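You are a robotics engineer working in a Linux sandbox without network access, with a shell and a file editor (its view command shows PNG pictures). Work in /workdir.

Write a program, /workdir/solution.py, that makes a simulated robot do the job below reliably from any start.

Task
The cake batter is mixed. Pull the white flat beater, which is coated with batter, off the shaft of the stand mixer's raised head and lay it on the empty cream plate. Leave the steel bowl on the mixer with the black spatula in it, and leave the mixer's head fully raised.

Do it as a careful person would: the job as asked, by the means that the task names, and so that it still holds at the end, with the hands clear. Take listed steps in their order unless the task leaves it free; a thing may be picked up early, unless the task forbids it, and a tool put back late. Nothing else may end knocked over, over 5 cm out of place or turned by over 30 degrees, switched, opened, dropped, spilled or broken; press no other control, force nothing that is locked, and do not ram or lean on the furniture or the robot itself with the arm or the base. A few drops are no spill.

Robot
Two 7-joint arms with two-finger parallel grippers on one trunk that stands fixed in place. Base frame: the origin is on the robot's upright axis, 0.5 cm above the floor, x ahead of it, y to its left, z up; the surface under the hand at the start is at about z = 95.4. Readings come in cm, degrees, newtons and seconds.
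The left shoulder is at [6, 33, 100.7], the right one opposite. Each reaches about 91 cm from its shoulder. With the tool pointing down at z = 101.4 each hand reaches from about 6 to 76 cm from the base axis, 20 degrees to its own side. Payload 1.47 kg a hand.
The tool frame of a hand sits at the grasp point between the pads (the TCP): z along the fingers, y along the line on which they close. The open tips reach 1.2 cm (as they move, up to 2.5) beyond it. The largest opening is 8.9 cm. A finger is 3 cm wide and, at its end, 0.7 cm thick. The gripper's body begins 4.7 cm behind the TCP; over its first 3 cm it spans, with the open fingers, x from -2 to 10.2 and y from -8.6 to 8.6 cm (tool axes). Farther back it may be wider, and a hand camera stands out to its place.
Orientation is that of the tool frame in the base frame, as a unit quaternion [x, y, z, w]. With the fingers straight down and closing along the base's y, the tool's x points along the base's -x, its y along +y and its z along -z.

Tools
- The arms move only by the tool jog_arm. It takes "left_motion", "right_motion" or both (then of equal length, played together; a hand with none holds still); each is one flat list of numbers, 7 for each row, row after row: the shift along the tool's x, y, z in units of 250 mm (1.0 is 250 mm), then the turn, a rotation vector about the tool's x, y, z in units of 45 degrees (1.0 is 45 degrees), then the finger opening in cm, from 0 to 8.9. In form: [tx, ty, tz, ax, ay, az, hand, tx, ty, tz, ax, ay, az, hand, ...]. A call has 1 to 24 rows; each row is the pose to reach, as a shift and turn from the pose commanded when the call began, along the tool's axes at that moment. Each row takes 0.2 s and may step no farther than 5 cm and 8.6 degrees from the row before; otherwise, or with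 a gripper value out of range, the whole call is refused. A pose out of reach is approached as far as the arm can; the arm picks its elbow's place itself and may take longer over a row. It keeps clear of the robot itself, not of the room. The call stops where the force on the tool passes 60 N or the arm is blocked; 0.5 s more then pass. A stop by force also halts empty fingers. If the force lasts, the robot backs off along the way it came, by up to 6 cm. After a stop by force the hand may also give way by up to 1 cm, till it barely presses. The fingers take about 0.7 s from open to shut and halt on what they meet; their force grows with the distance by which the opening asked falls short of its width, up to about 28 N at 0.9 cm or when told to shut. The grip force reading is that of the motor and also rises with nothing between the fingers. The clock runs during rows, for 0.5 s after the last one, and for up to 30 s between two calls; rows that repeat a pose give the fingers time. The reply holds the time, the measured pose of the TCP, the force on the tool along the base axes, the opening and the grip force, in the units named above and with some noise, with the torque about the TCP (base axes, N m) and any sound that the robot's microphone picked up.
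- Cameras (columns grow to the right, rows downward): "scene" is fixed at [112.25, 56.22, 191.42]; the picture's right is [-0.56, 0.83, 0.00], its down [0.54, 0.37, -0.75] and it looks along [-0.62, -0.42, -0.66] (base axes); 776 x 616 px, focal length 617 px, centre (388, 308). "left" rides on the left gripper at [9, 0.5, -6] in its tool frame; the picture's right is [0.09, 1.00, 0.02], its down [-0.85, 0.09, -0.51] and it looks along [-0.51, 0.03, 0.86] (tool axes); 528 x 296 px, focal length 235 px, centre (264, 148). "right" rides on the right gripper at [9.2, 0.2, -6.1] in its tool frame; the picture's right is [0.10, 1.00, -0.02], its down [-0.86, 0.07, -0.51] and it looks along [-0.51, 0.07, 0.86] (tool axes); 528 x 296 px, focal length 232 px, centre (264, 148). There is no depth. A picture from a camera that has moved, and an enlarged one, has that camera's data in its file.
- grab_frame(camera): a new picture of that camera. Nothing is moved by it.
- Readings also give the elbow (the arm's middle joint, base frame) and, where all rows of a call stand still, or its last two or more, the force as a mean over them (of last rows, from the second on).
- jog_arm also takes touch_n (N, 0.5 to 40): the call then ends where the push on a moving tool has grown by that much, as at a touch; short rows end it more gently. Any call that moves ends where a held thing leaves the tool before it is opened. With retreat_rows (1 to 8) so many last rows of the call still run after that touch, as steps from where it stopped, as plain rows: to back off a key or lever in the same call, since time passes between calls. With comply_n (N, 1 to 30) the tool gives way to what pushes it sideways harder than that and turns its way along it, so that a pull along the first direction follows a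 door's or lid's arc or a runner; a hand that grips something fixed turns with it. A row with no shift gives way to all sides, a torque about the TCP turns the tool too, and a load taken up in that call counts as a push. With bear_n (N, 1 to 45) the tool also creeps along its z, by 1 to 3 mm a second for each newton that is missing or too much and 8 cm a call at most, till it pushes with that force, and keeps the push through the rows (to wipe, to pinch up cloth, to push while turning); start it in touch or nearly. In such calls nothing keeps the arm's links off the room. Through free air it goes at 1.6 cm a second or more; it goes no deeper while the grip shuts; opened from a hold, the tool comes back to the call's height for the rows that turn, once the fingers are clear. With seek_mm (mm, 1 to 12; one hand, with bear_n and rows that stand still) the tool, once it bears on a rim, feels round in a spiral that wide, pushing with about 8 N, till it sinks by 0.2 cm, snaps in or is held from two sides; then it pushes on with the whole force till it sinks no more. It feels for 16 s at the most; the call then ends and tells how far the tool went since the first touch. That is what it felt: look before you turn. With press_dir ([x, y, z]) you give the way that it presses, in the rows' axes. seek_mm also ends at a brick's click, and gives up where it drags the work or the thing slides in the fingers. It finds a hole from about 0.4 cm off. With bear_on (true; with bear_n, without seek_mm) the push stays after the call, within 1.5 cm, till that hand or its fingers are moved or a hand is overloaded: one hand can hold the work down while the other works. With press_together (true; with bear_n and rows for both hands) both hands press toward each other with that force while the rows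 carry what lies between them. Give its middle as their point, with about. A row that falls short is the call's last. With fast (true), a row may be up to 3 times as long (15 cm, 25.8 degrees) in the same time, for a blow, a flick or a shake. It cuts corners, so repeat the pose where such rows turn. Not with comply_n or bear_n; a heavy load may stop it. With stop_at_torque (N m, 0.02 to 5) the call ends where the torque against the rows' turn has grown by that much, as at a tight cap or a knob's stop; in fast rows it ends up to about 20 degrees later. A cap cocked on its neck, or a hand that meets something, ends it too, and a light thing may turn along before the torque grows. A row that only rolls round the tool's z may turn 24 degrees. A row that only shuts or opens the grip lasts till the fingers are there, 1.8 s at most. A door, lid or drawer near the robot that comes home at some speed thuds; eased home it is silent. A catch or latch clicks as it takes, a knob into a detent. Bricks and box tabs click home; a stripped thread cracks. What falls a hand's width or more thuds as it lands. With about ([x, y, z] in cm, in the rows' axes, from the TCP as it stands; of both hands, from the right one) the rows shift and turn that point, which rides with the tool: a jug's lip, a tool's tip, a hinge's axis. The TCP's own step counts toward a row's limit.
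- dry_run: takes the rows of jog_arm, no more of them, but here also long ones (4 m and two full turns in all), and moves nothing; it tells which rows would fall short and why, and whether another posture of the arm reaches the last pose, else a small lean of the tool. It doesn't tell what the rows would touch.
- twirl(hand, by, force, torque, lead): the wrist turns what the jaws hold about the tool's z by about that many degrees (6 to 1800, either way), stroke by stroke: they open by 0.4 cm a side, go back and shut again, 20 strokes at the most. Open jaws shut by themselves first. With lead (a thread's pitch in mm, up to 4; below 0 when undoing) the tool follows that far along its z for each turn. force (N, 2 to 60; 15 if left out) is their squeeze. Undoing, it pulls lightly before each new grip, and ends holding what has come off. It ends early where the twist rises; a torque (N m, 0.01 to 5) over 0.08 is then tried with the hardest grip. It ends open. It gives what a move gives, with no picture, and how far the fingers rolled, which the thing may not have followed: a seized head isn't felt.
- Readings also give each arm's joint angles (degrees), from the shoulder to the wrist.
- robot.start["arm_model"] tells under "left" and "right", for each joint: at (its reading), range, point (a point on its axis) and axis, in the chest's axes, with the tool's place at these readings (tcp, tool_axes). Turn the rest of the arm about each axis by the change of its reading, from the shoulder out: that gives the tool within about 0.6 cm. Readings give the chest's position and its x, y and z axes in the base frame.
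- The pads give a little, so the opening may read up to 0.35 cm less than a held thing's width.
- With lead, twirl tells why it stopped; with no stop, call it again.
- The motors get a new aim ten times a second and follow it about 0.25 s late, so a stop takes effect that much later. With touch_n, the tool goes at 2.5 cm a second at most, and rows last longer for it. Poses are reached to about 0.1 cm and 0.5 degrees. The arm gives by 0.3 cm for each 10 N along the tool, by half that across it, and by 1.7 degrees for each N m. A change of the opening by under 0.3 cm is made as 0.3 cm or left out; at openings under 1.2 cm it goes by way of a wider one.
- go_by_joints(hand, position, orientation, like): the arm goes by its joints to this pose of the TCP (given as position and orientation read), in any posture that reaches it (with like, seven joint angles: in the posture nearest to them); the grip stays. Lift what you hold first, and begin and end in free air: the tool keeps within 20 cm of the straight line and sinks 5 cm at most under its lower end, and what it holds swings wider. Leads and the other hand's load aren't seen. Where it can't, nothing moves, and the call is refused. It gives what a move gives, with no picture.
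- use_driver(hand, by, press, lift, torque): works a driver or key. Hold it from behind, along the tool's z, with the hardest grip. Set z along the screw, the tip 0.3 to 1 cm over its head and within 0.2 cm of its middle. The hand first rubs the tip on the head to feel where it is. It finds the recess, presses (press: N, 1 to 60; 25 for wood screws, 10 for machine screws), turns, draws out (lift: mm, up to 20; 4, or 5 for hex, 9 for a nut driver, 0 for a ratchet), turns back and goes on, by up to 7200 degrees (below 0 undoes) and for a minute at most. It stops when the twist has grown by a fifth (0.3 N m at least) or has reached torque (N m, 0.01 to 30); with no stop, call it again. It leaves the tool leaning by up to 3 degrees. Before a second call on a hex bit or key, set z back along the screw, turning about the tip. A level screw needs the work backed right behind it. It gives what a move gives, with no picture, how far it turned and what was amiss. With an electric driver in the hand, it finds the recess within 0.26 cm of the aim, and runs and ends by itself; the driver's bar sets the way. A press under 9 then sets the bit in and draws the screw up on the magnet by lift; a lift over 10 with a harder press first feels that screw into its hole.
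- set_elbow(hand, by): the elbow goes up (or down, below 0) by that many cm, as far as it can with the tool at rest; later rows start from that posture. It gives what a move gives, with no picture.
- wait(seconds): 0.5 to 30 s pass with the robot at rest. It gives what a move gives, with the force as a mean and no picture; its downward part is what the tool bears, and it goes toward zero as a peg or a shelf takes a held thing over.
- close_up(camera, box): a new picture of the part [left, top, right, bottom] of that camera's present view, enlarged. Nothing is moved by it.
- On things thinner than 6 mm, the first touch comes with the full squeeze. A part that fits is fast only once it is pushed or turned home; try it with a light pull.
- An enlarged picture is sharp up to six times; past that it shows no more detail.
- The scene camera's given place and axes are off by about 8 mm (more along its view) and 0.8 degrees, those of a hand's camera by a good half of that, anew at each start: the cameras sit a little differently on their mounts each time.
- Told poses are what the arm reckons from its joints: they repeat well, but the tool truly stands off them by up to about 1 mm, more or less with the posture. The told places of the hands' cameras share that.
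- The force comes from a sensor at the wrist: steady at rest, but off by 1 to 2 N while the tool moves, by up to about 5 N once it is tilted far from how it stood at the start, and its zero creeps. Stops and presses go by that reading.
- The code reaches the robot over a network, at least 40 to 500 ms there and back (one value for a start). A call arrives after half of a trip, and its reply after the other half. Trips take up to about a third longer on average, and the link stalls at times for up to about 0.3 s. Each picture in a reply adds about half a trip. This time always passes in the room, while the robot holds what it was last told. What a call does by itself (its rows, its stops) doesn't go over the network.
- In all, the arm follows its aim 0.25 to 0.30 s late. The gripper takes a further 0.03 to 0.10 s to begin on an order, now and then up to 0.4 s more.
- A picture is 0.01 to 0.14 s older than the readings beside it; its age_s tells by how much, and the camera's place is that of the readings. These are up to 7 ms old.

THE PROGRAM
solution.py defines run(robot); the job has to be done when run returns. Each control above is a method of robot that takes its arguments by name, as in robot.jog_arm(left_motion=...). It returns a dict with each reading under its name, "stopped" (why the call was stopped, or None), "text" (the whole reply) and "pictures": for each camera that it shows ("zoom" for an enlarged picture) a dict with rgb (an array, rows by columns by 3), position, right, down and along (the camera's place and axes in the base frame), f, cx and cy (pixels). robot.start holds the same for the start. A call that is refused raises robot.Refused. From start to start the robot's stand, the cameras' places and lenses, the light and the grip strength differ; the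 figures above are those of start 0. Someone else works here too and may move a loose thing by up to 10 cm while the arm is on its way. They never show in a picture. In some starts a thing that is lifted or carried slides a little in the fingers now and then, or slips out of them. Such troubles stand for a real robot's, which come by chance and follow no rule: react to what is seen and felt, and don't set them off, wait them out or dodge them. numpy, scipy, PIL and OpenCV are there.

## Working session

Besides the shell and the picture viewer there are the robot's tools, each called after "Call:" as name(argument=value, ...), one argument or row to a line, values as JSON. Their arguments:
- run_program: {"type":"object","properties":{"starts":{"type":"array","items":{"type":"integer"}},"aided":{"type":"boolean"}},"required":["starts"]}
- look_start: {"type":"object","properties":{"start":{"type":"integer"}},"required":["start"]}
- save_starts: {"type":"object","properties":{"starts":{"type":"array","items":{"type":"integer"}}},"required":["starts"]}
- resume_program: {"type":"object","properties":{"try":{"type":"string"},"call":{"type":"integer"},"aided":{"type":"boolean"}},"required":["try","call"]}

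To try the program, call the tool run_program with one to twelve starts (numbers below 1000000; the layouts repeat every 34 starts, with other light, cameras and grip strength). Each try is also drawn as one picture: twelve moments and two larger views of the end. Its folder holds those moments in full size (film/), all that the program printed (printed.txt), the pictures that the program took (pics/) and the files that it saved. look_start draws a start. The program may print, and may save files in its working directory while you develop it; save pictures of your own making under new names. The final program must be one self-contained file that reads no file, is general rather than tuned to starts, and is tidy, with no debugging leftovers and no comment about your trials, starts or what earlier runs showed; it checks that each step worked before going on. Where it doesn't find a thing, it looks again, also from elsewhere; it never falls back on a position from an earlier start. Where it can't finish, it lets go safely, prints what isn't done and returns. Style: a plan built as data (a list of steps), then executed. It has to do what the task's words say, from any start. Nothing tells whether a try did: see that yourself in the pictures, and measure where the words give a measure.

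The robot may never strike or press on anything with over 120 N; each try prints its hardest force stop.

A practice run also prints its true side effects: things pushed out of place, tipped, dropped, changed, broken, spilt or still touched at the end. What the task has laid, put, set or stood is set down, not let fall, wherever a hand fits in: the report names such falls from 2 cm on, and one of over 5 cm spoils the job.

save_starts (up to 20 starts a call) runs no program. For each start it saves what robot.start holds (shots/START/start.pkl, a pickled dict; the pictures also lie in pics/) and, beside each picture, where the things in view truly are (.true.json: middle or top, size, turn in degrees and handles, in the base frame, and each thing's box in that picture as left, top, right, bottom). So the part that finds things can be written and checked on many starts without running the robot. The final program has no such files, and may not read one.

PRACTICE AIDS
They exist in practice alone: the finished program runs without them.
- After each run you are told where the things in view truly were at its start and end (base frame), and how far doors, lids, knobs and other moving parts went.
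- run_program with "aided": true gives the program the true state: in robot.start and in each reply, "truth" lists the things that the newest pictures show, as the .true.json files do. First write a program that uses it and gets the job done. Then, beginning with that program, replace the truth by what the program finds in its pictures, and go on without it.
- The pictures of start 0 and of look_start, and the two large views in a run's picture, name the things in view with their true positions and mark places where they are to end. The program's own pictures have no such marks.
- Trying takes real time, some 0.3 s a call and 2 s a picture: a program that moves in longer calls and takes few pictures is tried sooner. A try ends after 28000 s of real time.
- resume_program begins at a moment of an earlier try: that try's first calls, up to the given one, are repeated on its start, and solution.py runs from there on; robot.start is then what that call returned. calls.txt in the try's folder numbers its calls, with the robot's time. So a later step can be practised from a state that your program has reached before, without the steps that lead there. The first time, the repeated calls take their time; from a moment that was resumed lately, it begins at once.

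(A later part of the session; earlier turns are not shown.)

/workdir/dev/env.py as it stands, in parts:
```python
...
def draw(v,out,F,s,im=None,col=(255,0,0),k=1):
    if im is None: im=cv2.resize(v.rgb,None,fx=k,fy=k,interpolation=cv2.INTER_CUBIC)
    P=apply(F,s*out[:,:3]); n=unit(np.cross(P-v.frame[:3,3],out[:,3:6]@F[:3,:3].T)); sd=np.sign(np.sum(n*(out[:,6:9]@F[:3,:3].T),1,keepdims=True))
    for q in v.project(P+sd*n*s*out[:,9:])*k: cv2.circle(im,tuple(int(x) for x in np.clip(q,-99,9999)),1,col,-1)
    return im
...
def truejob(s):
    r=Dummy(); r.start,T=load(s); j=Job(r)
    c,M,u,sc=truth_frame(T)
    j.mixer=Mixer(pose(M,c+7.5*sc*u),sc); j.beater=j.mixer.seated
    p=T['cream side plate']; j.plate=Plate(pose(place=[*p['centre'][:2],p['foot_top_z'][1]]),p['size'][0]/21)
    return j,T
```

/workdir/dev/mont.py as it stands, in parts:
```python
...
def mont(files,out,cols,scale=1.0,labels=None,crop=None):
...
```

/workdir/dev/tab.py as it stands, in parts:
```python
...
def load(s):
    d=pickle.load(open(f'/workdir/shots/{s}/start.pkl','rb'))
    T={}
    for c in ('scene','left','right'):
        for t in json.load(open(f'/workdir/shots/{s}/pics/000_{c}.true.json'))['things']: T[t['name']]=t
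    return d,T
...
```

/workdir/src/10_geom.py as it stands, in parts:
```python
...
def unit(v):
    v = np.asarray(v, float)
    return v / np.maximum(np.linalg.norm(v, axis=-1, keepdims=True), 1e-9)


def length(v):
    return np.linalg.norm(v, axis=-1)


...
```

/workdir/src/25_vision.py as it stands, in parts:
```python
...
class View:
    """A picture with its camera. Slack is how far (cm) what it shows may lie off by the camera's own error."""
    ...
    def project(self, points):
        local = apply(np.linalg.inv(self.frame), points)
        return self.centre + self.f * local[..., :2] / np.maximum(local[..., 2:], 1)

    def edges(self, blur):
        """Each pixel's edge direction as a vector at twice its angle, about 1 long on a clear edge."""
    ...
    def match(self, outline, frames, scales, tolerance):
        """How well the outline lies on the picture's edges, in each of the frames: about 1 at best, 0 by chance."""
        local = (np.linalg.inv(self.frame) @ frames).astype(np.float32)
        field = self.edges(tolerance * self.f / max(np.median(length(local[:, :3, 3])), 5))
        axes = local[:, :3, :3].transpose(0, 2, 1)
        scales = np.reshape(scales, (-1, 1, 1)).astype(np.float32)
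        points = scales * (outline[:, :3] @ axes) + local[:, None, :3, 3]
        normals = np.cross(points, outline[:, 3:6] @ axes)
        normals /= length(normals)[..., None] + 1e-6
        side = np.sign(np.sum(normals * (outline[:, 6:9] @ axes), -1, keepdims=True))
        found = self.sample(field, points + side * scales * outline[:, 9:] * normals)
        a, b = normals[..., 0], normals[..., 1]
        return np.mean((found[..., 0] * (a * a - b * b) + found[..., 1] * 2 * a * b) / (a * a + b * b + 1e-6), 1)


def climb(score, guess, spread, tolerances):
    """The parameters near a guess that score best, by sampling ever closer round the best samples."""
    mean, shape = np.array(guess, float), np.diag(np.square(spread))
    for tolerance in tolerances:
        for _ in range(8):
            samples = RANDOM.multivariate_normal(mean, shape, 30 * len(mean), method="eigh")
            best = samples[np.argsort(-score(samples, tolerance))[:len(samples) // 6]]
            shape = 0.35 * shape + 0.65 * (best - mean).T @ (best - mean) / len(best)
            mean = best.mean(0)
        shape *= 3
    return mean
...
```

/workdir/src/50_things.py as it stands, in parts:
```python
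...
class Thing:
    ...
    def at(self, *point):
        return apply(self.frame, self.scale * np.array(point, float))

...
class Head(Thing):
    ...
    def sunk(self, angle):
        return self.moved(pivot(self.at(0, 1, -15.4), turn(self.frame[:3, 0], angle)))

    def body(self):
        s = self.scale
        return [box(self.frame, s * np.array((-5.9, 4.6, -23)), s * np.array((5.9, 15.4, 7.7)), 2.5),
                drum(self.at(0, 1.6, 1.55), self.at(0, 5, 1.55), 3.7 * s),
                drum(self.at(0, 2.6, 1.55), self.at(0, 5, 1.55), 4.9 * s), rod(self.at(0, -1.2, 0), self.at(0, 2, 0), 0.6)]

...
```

View /workdir/start0/pics/000_scene.png

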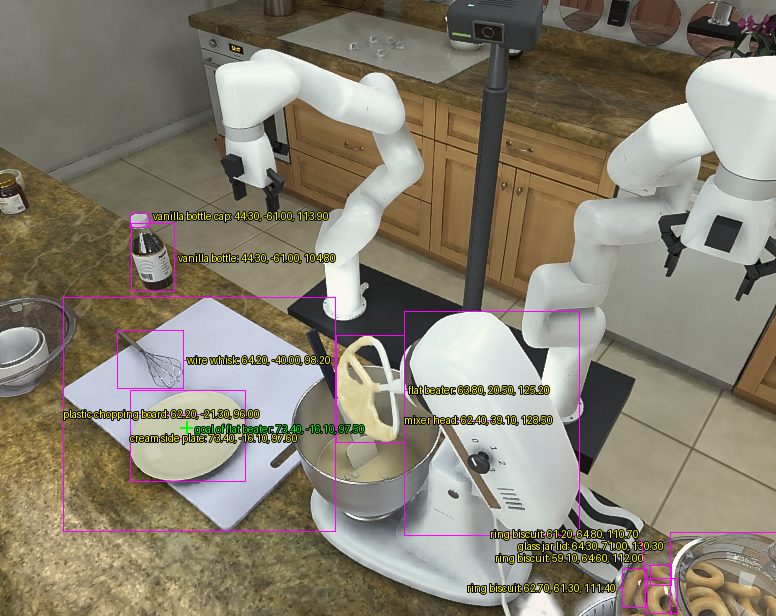

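```bash
cd /workdir && cp -r src src_bak4 && ls runs/040_start241 runs/040_start241/film runs/040_start241/pics; cat runs/040_start241/dev_log.txt | cut -c1-190 | grep -v " hop " | head -120
```

```text
runs/040_start241:
calls.pkl
calls.txt
dev_log.txt
film
film.png
fits.pkl
pics
printed.txt
solution.py

runs/040_start241/film:
00_0s.png
01_17s.png
02_28s.png
03_41s.png
04_59s.png
05_76s.png
06_101s.png
07_120s.png
08_136s.png
09_154s.png
10_174s.png
11_187s.png

runs/040_start241/pics:
000_left.json
000_left.png
000_right.json
000_right.png
000_scene.json
000_scene.png
004_right.json
004_right.png
008_left.json
008_left.png
009_left.json
009_left.png
010_right.json
010_right.png
011_scene.json
011_scene.png
012_left.json
012_left.png
013_zoom.json
013_zoom.png
015_right.json
015_right.png
016_zoom.json
016_zoom.png
017_scene.json
017_scene.png
018_zoom.json
018_zoom.png
023_right.json
023_right.png
024_left.json
024_left.png
025_right.json
025_right.png
026_scene.json
026_scene.png
027_scene.json
027_scene.png
039_scene.json
039_scene.png
040_zoom.json
040_zoom.png
071_right.json
071_right.png
072_right.json
072_right.png
076_right.json
076_right.png
104_right.json
104_right.png
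105_scene.json
105_scene.png
106_zoom.json
106_zoom.png
114_right.json
114_right.png
115_scene.json
115_scene.png
116_zoom.json
116_zoom.png
117_right.json
117_right.png
118_left.json
118_left.png
119_scene.json
119_scene.png
123_right.json
123_right.png
124_left.json
124_left.png
125_scene.json
125_scene.png
136_right.json
136_right.png
137_left.json
137_left.png
138_scene.json
138_scene.png
139_right.json
139_right.png
140_zoom.json
140_zoom.png
141_scene.json
141_scene.png
142_zoom.json
142_zoom.png
STEP find the mixer t 0.0
  FIT calibrate [0.87 0.81] [-0.41  0.09  0.31]
  FIT calibrate [0.86 0.88] [ 0.2  -0.22 -0.27]
  FIT find_mixer [0.59 0.53 0.68] [0.1  0.15 0.13] hd -1.5 s 0.996
  FIT find_mixer [0.57 0.62 0.64] [0.03 0.19 0.08] hd 0.6 s 1.002
  cpu 7.4 
STEP find the plate t 9.0
  FIT calibrate [0.87 0.81 0.83] [-0.4   0.09  0.3 ]
  FIT spot_plate [0.85 0.91 0.98] [-0.03 -0.    0.23] s 0.999
  FIT align [0.79] [-1.2  -0.27 -0.1 ]
  cpu 3.1 
STEP choose a grip t 25.1
  cpu 0.2 (24, 6)
STEP steady the mixer's head t 25.1
    25 l [34.8, 21.76, 137.67] F [0.1, 0.4, 0.3] M [-0.04, 0.03, -0.02] w 0.0 23.0
  FIT measure_beater [0.8] [1.34 0.19 0.06] tilt -0.0 yaw 0.7
    36 l [60.95, 28.03, 148.05] F [1.1, 0.0, 0.3] M [-0.01, 0.1, 0.08] w 0.0 22.7
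    38 l [60.56, 29.92, 145.07] F [0.8, -0.9, 0.6] M [0.0, 0.06, 0.09] w 0.0 22.9 stopped in row 18 (left hand): the force on the tool changed
    39 l [60.56, 29.96, 145.06] F [5.6, -4.6, 8.7] M [0.07, -0.11, -0.02] w 0.0 22.2
    40 l [60.54, 29.97, 145.05] F [6.2, -7.5, 10.5] M [0.07, -0.21, -0.03] w 0.0 21.9
    41 l [60.54, 29.97, 145.05] F [1.8, -9.1, 11.0] M [0.05, -0.1, 0.06] w 0.0 21.9
    42 l [60.52, 29.98, 145.05] F [4.4, -9.6, 13.1] M [0.06, -0.2, -0.1] w 0.0 21.9
  cpu 0.5 
STEP reach for the beater's sleeve t 60.4
  FIT calibrate [0.87 0.8  0.83 0.72] [-0.41  0.09  0.29]
  FIT measure_beater [0.6] [-0.22 -0.19  0.01] tilt -0.0 yaw -1.6
    62 r [56.73, 23.18, 128.61] F [0.2, -0.6, -0.5] M [0.0, -0.08, 0.09] w 4.2 0.2 IN [ 5.6 -0.1  6.1] g [ 0.5  0.8 -0.1]
  FIT measure_beater [0.59 0.56] [ 0.01 -0.1  -0.06] tilt -0.0 yaw -0.1
    65 r [57.87, 23.45, 128.94] F [0.1, 0.1, -0.5] M [0.02, -0.08, 0.0] w 4.2 0.0 IN [ 5.7 -0.   4.9] g [ 0.5  0.8 -0.1]
    67 r [62.29, 24.41, 129.35] F [0.2, -0.1, -0.5] M [0.0, -0.09, 0.04] w 4.2 0.0 IN [ 5.6 -0.1  0.3] g [ 0.5  0.8 -0.1]
  cpu 2.3 
STEP grip the sleeve t 100.8
    69 r [62.31, 24.37, 129.52] F [0.7, 0.4, 2.0] M [0.14, -0.09, 0.02] w 1.96 28.2 SHAFT -0.7 IN [5.7 0.2 0.3] g [ 0.5  0.8 -0.1]
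  cpu 0.0 (24, 6)
STEP pull the beater off t 102.7
    70 PULL d [0. 0. 0.] F [2.7 3.7 1.8] M [ 0.13 -0.1   0.06] w 1.96 IN [5.7 0.2 0.3] g [ 0.5  0.8 -0.1]
    71 PULL d [-0.01 -0.01  0.  ] F [8.8 8.8 0.8] M [ 0.11 -0.1   0.05] w 1.96 SHAFT 0.1 IN [5.7 0.2 0.3] g [ 0.5  0.8 -0.1]
    72 PULL d [-0.01 -0.02  0.  ] F [6.5 9.1 1.1] M [ 0.12 -0.08  0.08] w 1.96 SHAFT 0.7 IN [5.7 0.2 0.3] g [ 0.5  0.8 -0.1]
    73 PULL d [-0.01 -0.02  0.  ] F [6.  9.9 0.6] M [ 0.11 -0.1   0.09] w 1.96 IN [5.7 0.2 0.3] g [ 0.5  0.8 -0.1]
    74 PULL d [-0.03 -0.07 -0.  ] F [ 5.7 11.2  0.7] M [ 0.11 -0.1   0.1 ] w 1.96 SHAFT 3.0 IN [5.7 0.1 0.3] g [ 0.5  0.8 -0.1]
    75 PULL d [-0.05 -0.15  0.01] F [ 5.2 11.7  0.5] M [ 0.12 -0.09  0.12] w 1.96 SHAFT 5.1 IN [5.6 0.2 0.3] g [ 0.5  0.8 -0.1]
    76 PULL d [-0.08 -0.25 -0.  ] F [ 5.3 12.   0.8] M [ 0.11 -0.11  0.15] w 1.96 SHAFT 7.3 IN [5.6 0.2 0.3] g [ 0.5  0.8 -0.1]
    77 PULL d [-0.09 -0.34  0.01] F [ 4.2 12.3  1.1] M [ 0.11 -0.07  0.14] w 1.96 SHAFT 7.4 IN [5.7 0.2 0.4] g [ 0.5  0.8 -0.1]
    78 PULL d [-0.06 -0.97 -0.02] F [-3.1  3.   0.5] M [ 0.13 -0.05  0.17] w 1.96 SHAFT 7.3 IN [5.7 0.1 0.3] g [ 0.5  0.8 -0.1]
    79 PULL d [-0.02 -1.44 -0.06] F [-3.  -0.1 -0.2] M [ 0.11 -0.07  0.1 ] w 1.96 SHAFT 6.2 IN [5.7 0.2 0.3] g [ 0.5  0.8 -0.1] heard: pop
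    80 PULL d [-0.08 -1.68  0.08] F [-0.6 -0.3 -0.1] M [ 0.1  -0.07  0.07] w 1.96 IN [5.7 0.1 0.4] g [ 0.5  0.8 -0.1]
    81 PULL d [-0.26 -3.04  0.09] F [-0.1  0.2 -0.1] M [ 0.09 -0.06  0.01] w 1.96 IN [5.6 0.1 0.4] g [ 0.5  0.8 -0.1]
  cpu 0.1 
STEP let go of the head t 125.6
    82 l [61.24, 28.99, 147.27] F [1.1, 0.0, 0.0] M [0.0, 0.04, 0.08] w 0.0 22.8
    83 l [48.98, 22.68, 152.83] F [1.3, -0.2, 0.0] M [0.01, 0.06, 0.11] w 0.0 22.4
  cpu 0.0 
STEP lift the beater clear t 130.8
    84 r [62.88, 19.81, 133.97] F [-0.1, 0.0, -2.8] M [0.11, -0.06, 0.0] w 1.96 28.3 IN [5.7 0.2 0.4] g [ 0.5  0.8 -0.1]
  cpu 0.0 
STEP see how the beater is held t 135.1
  FIT measure_held [0.45 0.59] [ 0.22 -0.06  0.01] tilt -0.5 yaw -0.2
  FIT   pitch 6 roll 23 grip at [-0.07 -1.62  0.18]
  cpu 1.7 
STEP make way t 135.1
  cpu 0.0 
STEP carry the beater to the plate t 135.1
  cpu 0.9 
STEP line it up t 148.2
  FIT measure_held [0.47 0.51] [ 0.02  0.12 -0.17] tilt 1.1 yaw 0.4
  FIT   pitch 3 roll 22 grip at [-0.1  -1.57  0.23]
  FIT spot_plate [0.27 0.   0.73] [0.06 0.06 0.23] s 0.999
  cpu 2.6 
STEP lay it on the plate t 149.5
    100 r [74.08, -21.03, 103.89] F [0.1, -0.2, -2.3] M [-0.09, -0.01, 0.02] w 1.96 27.9 IN [ 5.9 -0.   0.8] g [ 0.2 -0.4  0.9]
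    101 r [74.1, -20.96, 101.59] F [-0.2, 0.4, -1.1] M [-0.13, -0.03, 0.0] w 1.96 27.8 IN [6.  0.  0.7] g [ 0.2 -0.4  0.9] stopped in row 12 (right hand): the force on the tool change
  FIT spot_plate [0.28 0.   0.78] [ 0.36 -0.14  0.23] s 0.999
    105 r [74.06, -20.93, 101.82] F [-0.1, 0.0, -0.1] M [-0.01, -0.01, 0.01] w 2.92 0.0 IN [ 6.1 -0.1  1.7] g [ 0.2 -0.4  0.9]
    106 r [72.35, -20.63, 105.42] F [-0.3, 0.2, -0.5] M [-0.04, -0.08, 0.0] w 2.92 0.1 IN [ 6.1 -0.1  5.7] g [ 0.2 -0.4  0.9]
    107 r [70.62, -20.17, 116.93] F [-0.2, -0.1, -0.6] M [0.01, -0.06, 0.02] w 2.92 0.1
  cpu 1.0 
STEP see that it lies there t 172.3
    108 r [70.59, -20.2, 117.0] F [-0.2, -0.3, -0.3] M [0.03, -0.06, 0.03] w 8.87 0.0
  FIT spot_plate [0.91 0.   0.98] [ 0.13 -0.05  0.23] s 0.999
  FIT measure_beater [0.77 0.75] [-0.41  0.11 -0.14] tilt -0.6 yaw -0.3
  cpu 2.3 
```

```bash
cd /workdir && python3 - <<'E'
import re
p='src/25_vision.py'; s=open(p).read()
s=s.replace('''        return np.mean((found[..., 0] * (a * a - b * b) + found[..., 1] * 2 * a * b) / (a * a + b * b + 1e-6), 1)
''','''        return np.mean((found[..., 0] * (a * a - b * b) + found[..., 1] * 2 * a * b) / (a * a + b * b + 1e-6), 1)

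    def trace(self, body):
        """An outline, in the base frame, of the clear edges that the picture shows on a body."""
        rows, columns = np.nonzero(length(self.edges(1)) > 0.8)
        rays = unit(np.c_[np.c_[columns, rows] + 0.5 - self.centre, np.full(len(rows), self.f)]) @ self.frame[:3, :3].T
        points = np.tile(self.frame[:3, 3], (len(rays), 1))
        for _ in range(20):
            points += np.minimum(body(points), 50)[:, None] * rays
        angles = np.arctan2(*self.edges(1)[rows, columns, ::-1].T) / 2
        directions = np.c_[-np.sin(angles), np.cos(angles)] @ self.frame[:3, :2].T
        return np.float32(np.c_[points, directions, rays, np.zeros(len(rays))])[body(points) < 0.1]
''')
open(p,'w').write(s)
E
cat > dev/t.py <<'E'
exec(open('/workdir/dev/env.py').read())
import json
def pic(path):
    j=json.load(open(path[:-4]+'.json')); return j
print(pic('/workdir/runs/040_start241/pics/027_scene.png'))
print(set(load(s)[1]['mixer head']['now'] for s in ALL if 'mixer head' in load(s)[1]), len(ALL))
E
python3 dev/t.py; grep -l "HEAD" runs/*/dev_log.txt | while read f; do echo $f $(grep -o "HEAD [0-9.]*" $f | tail -1); done | grep -v "HEAD 57" ; sed -n 1,40p dev/lib.py | cut -c1-170; cat dev/mont.py
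```

```text
{'position': [134.39, -2.78, 171.21], 'right': [0.0369, 0.9993, 0.0], 'down': [0.5731, -0.0211, -0.8192], 'along': [-0.8186, 0.0302, -0.5735], 'f': 665.8, 'cx': 388.0, 'cy': 308.0, 'age_s': 0.081}
{57.0} 74
runs/017_start2/dev_log.txt HEAD 49.6
import pickle, time
class Bot:
    def __init__(s,robot):
        s.r=robot; s.last=dict(robot.start); s.arm={h:Arm(robot.start,h) for h in HANDS}
        s.grip={h:robot.start[h+'_gripper_width'] for h in HANDS}; s.T={}; s.note(robot.start); s.obs=[]
        s.grip={h:min(8.9,g) for h,g in s.grip.items()}
    def note(s,o):
        s.last.update(o)
        for t in o.get('truth',[]) or []: s.T[t['name']]=t
        return o
    def pose(s,h): return pose(Rotation.from_quat(s.last[h+'_orientation']).as_matrix(),s.last[h+'_position'])
    def q(s,h): return np.array(s.last[h+'_joint angles'])
    def show(s,h,tag=''):
        l=s.last; print(tag,h[0],l[h+'_position'],'F',l[h+'_contact_force'],'M',l[h+'_moment'],'w',l[h+'_gripper_width'],l[h+'_grip_force'],*[x[:110] for x in l['text'].s
    def line(s,h,P=None,grip=None,step=3.0,hold=0,**kw):
        if P is None: P=s.pose(h)
        if grip is not None: s.grip[h]=grip
        while True:
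            D=np.linalg.inv(s.pose(h))@P; d=D[:3,3]; w=np.degrees(Rotation.from_matrix(D[:3,:3]).as_rotvec())
            n=max(1,int(np.ceil(max(np.linalg.norm(d)/step,np.linalg.norm(w)/7)))); m=min(n,24-hold)
            rows=[]
            for k in list(range(1,m+1))+[m]*hold: rows+=[*(d*k/n/25),*(w*k/n/45),s.grip[h]]
            o=s.note(s.r.jog_arm(**{h+'_motion':[float(x) for x in rows]},**kw))
            if m==n or o['stopped']: return o
    def space(s,h):
        o=HANDS[1-HANDS.index(h)]; C,r=s.arm[o].balls(s.q(o)[None],gripper_balls(s.grip[o]))
        return Space(s.arm[h],gripper_balls(s.grip[h]),s.obs+[cluster(C[0],r)])
    def go(s,h,P,like=None):
        t=time.process_time(); sp=s.space(h); Q=sp.postures(P,s.q(h) if like is None else like,1.0)
        if not len(Q): print('no posture'); return False
        way=sp.way(s.q(h),Q[0]); a=s.q(h); hops=[]
        for b in way: hops+=sp.hops(a,b); a=b
        print('go',h,len(way),len(hops),Q[0].round(),'cpu %.1f'%(time.process_time()-t),end=' ')
        for q in hops:
            T=s.arm[h].forward(q[None])[0][0]
            try: s.note(s.r.go_by_joints(hand=h,position=T[:3,3].tolist(),orientation=Rotation.from_matrix(T[:3,:3]).as_quat().tolist(),like=q.tolist()))
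            except s.r.Refused as e: print(e,q.round()); return False
            print('%.1f'%np.abs(s.q(h)-q).max(),end=' ')
        print(); return True
def proj(c,p):
import sys
from PIL import Image, ImageDraw
def mont(files,out,cols,scale=1.0,labels=None,crop=None):
    ims=[Image.open(f).convert('RGB') if isinstance(f,str) else f for f in files]
    if crop: ims=[i.crop(crop) for i in ims]
    ims=[i.resize((int(i.width*scale),int(i.height*scale)),Image.LANCZOS) for i in ims]
    w=max(i.width for i in ims);h=max(i.height for i in ims)
    rows=(len(ims)+cols-1)//cols
    M=Image.new('RGB',(w*cols,h*rows))
    for k,i in enumerate(ims):
        M.paste(i,((k%cols)*w,(k//cols)*h))
        ImageDraw.Draw(M).text(((k%cols)*w+3,(k//cols)*h+3),str(labels[k]) if labels else (files[k] if isinstance(files[k],str) else str(k)),fill=(255,0,255))
    M.save(out)
if __name__=='__main__':
    mont(sys.argv[4:],sys.argv[1],int(sys.argv[2]),float(sys.argv[3]))
```

```bash
cd /workdir && cat > dev/t.py <<'E'
exec(open('/workdir/dev/env.py').read())
import json,os
def pic(path):
    j=json.load(open(path[:-4]+'.json')); j['rgb']=np.array(Image.open(path).convert('RGB')); return j
ims=[];labs=[]
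ang=np.arange(-2,30,0.5)
for d in sorted(glob.glob('/workdir/runs/*')):
    n=int(d.split('/')[-1][:3]); s=int(d.split('start')[-1])
    if not (n>=39 or n in (17,36) or (n<31 and s%34==2) or n<5): continue
    P=sorted(glob.glob(d+'/pics/*_scene.png'))
    if len(P)<2: continue
    try: j,T=truejob(s)
    except Exception as e: continue
    h=j.mixer.head
    a=View(pic(P[min(3,len(P)-2)] if n>=36 else P[0]),0); b=View(pic(P[-1]),0)
    o=a.trace(h.body()[0])
    if not len(o): print(d,'none'); continue
    F=np.array([h.sunk(x).frame@np.linalg.inv(h.frame) for x in ang])
    m=b.match(o,F,1,0.2)
    print(d.split('/')[-1],len(o),'best',ang[m.argmax()],'%.2f'%m.max(),'at0 %.2f'%m[4],'beyond2: %.2f at %.1f'%(m[8:].max(),ang[8+m[8:].argmax()]))
    if d.split('/')[-1] in ('017_start2','040_start241','040_start220','039_start205'):
        for v in (a,b):
            c=v.project(h.at(0,9,-6)).astype(int)
            im=draw(v,o[::3],np.eye(4),1) if v is a else v.rgb
            ims.append(Image.fromarray(im).crop((c[0]-170,c[1]-150,c[0]+170,c[1]+150))); labs.append(d.split('/')[-1])
mont(ims,'/workdir/dev/m1.png',4,1,labs)
E
python3 dev/t.py
```

```text
003_start10 365 best 13.5 0.66 at0 0.04 beyond2: 0.66 at 13.5
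017_start2 1000 best 0.0 0.87 at0 0.87 beyond2: 0.50 at 2.0
021_start2 1000 best 0.0 0.91 at0 0.91 beyond2: 0.48 at 2.0
024_start2 885 best 0.0 0.90 at0 0.90 beyond2: 0.49 at 2.0
025_start2 892 best 0.0 0.23 at0 0.23 beyond2: 0.18 at 2.0
036_start138 844 best 0.0 0.92 at0 0.92 beyond2: 0.65 at 2.0
036_start2 958 best 0.0 0.93 at0 0.93 beyond2: 0.52 at 2.0
036_start36 680 best 0.0 0.61 at0 0.61 beyond2: 0.39 at 2.0
039_start204 1456 best 0.0 0.92 at0 0.92 beyond2: 0.48 at 2.0
039_start205 739 best 0.0 0.92 at0 0.92 beyond2: 0.50 at 2.0
039_start207 774 best 0.0 0.84 at0 0.84 beyond2: 0.42 at 2.0
039_start208 434 best 0.0 0.90 at0 0.90 beyond2: 0.46 at 2.0
039_start209 1288 best 0.0 0.91 at0 0.91 beyond2: 0.46 at 2.0
039_start210 1505 best 0.0 0.91 at0 0.91 beyond2: 0.47 at 2.0
039_start211 1571 best 0.0 0.93 at0 0.93 beyond2: 0.51 at 2.0
039_start212 1267 best 0.0 0.93 at0 0.93 beyond2: 0.51 at 2.0
039_start213 524 best 0.0 0.74 at0 0.74 beyond2: 0.35 at 2.0
039_start214 1772 best 0.0 0.93 at0 0.93 beyond2: 0.25 at 2.0
039_start215 1129 best 0.0 0.92 at0 0.92 beyond2: 0.51 at 2.0
039_start216 664 best 0.0 0.81 at0 0.81 beyond2: 0.45 at 2.0
040_start217 1301 best 0.0 0.92 at0 0.92 beyond2: 0.52 at 2.0
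040_start218 966 best 0.0 0.93 at0 0.93 beyond2: 0.53 at 2.0
040_start219 2173 best 0.0 0.92 at0 0.92 beyond2: 0.35 at 2.0
040_start220 353 best 0.0 0.84 at0 0.84 beyond2: 0.49 at 2.0
040_start221 999 best 0.0 0.91 at0 0.91 beyond2: 0.56 at 2.0
040_start222 604 best 0.0 0.91 at0 0.91 beyond2: 0.59 at 2.0
040_start223 787 best 0.0 0.91 at0 0.91 beyond2: 0.56 at 2.0
040_start238 1319 best 0.0 0.93 at0 0.93 beyond2: 0.52 at 2.0
040_start239 675 best 0.0 0.88 at0 0.88 beyond2: 0.46 at 2.0
040_start240 1783 best 0.0 0.93 at0 0.93 beyond2: 0.50 at 2.0
040_start241 1881 best 0.0 0.92 at0 0.92 beyond2: 0.35 at 2.0
040_start242 1372 best 0.0 0.91 at0 0.91 beyond2: 0.41 at 2.0
```

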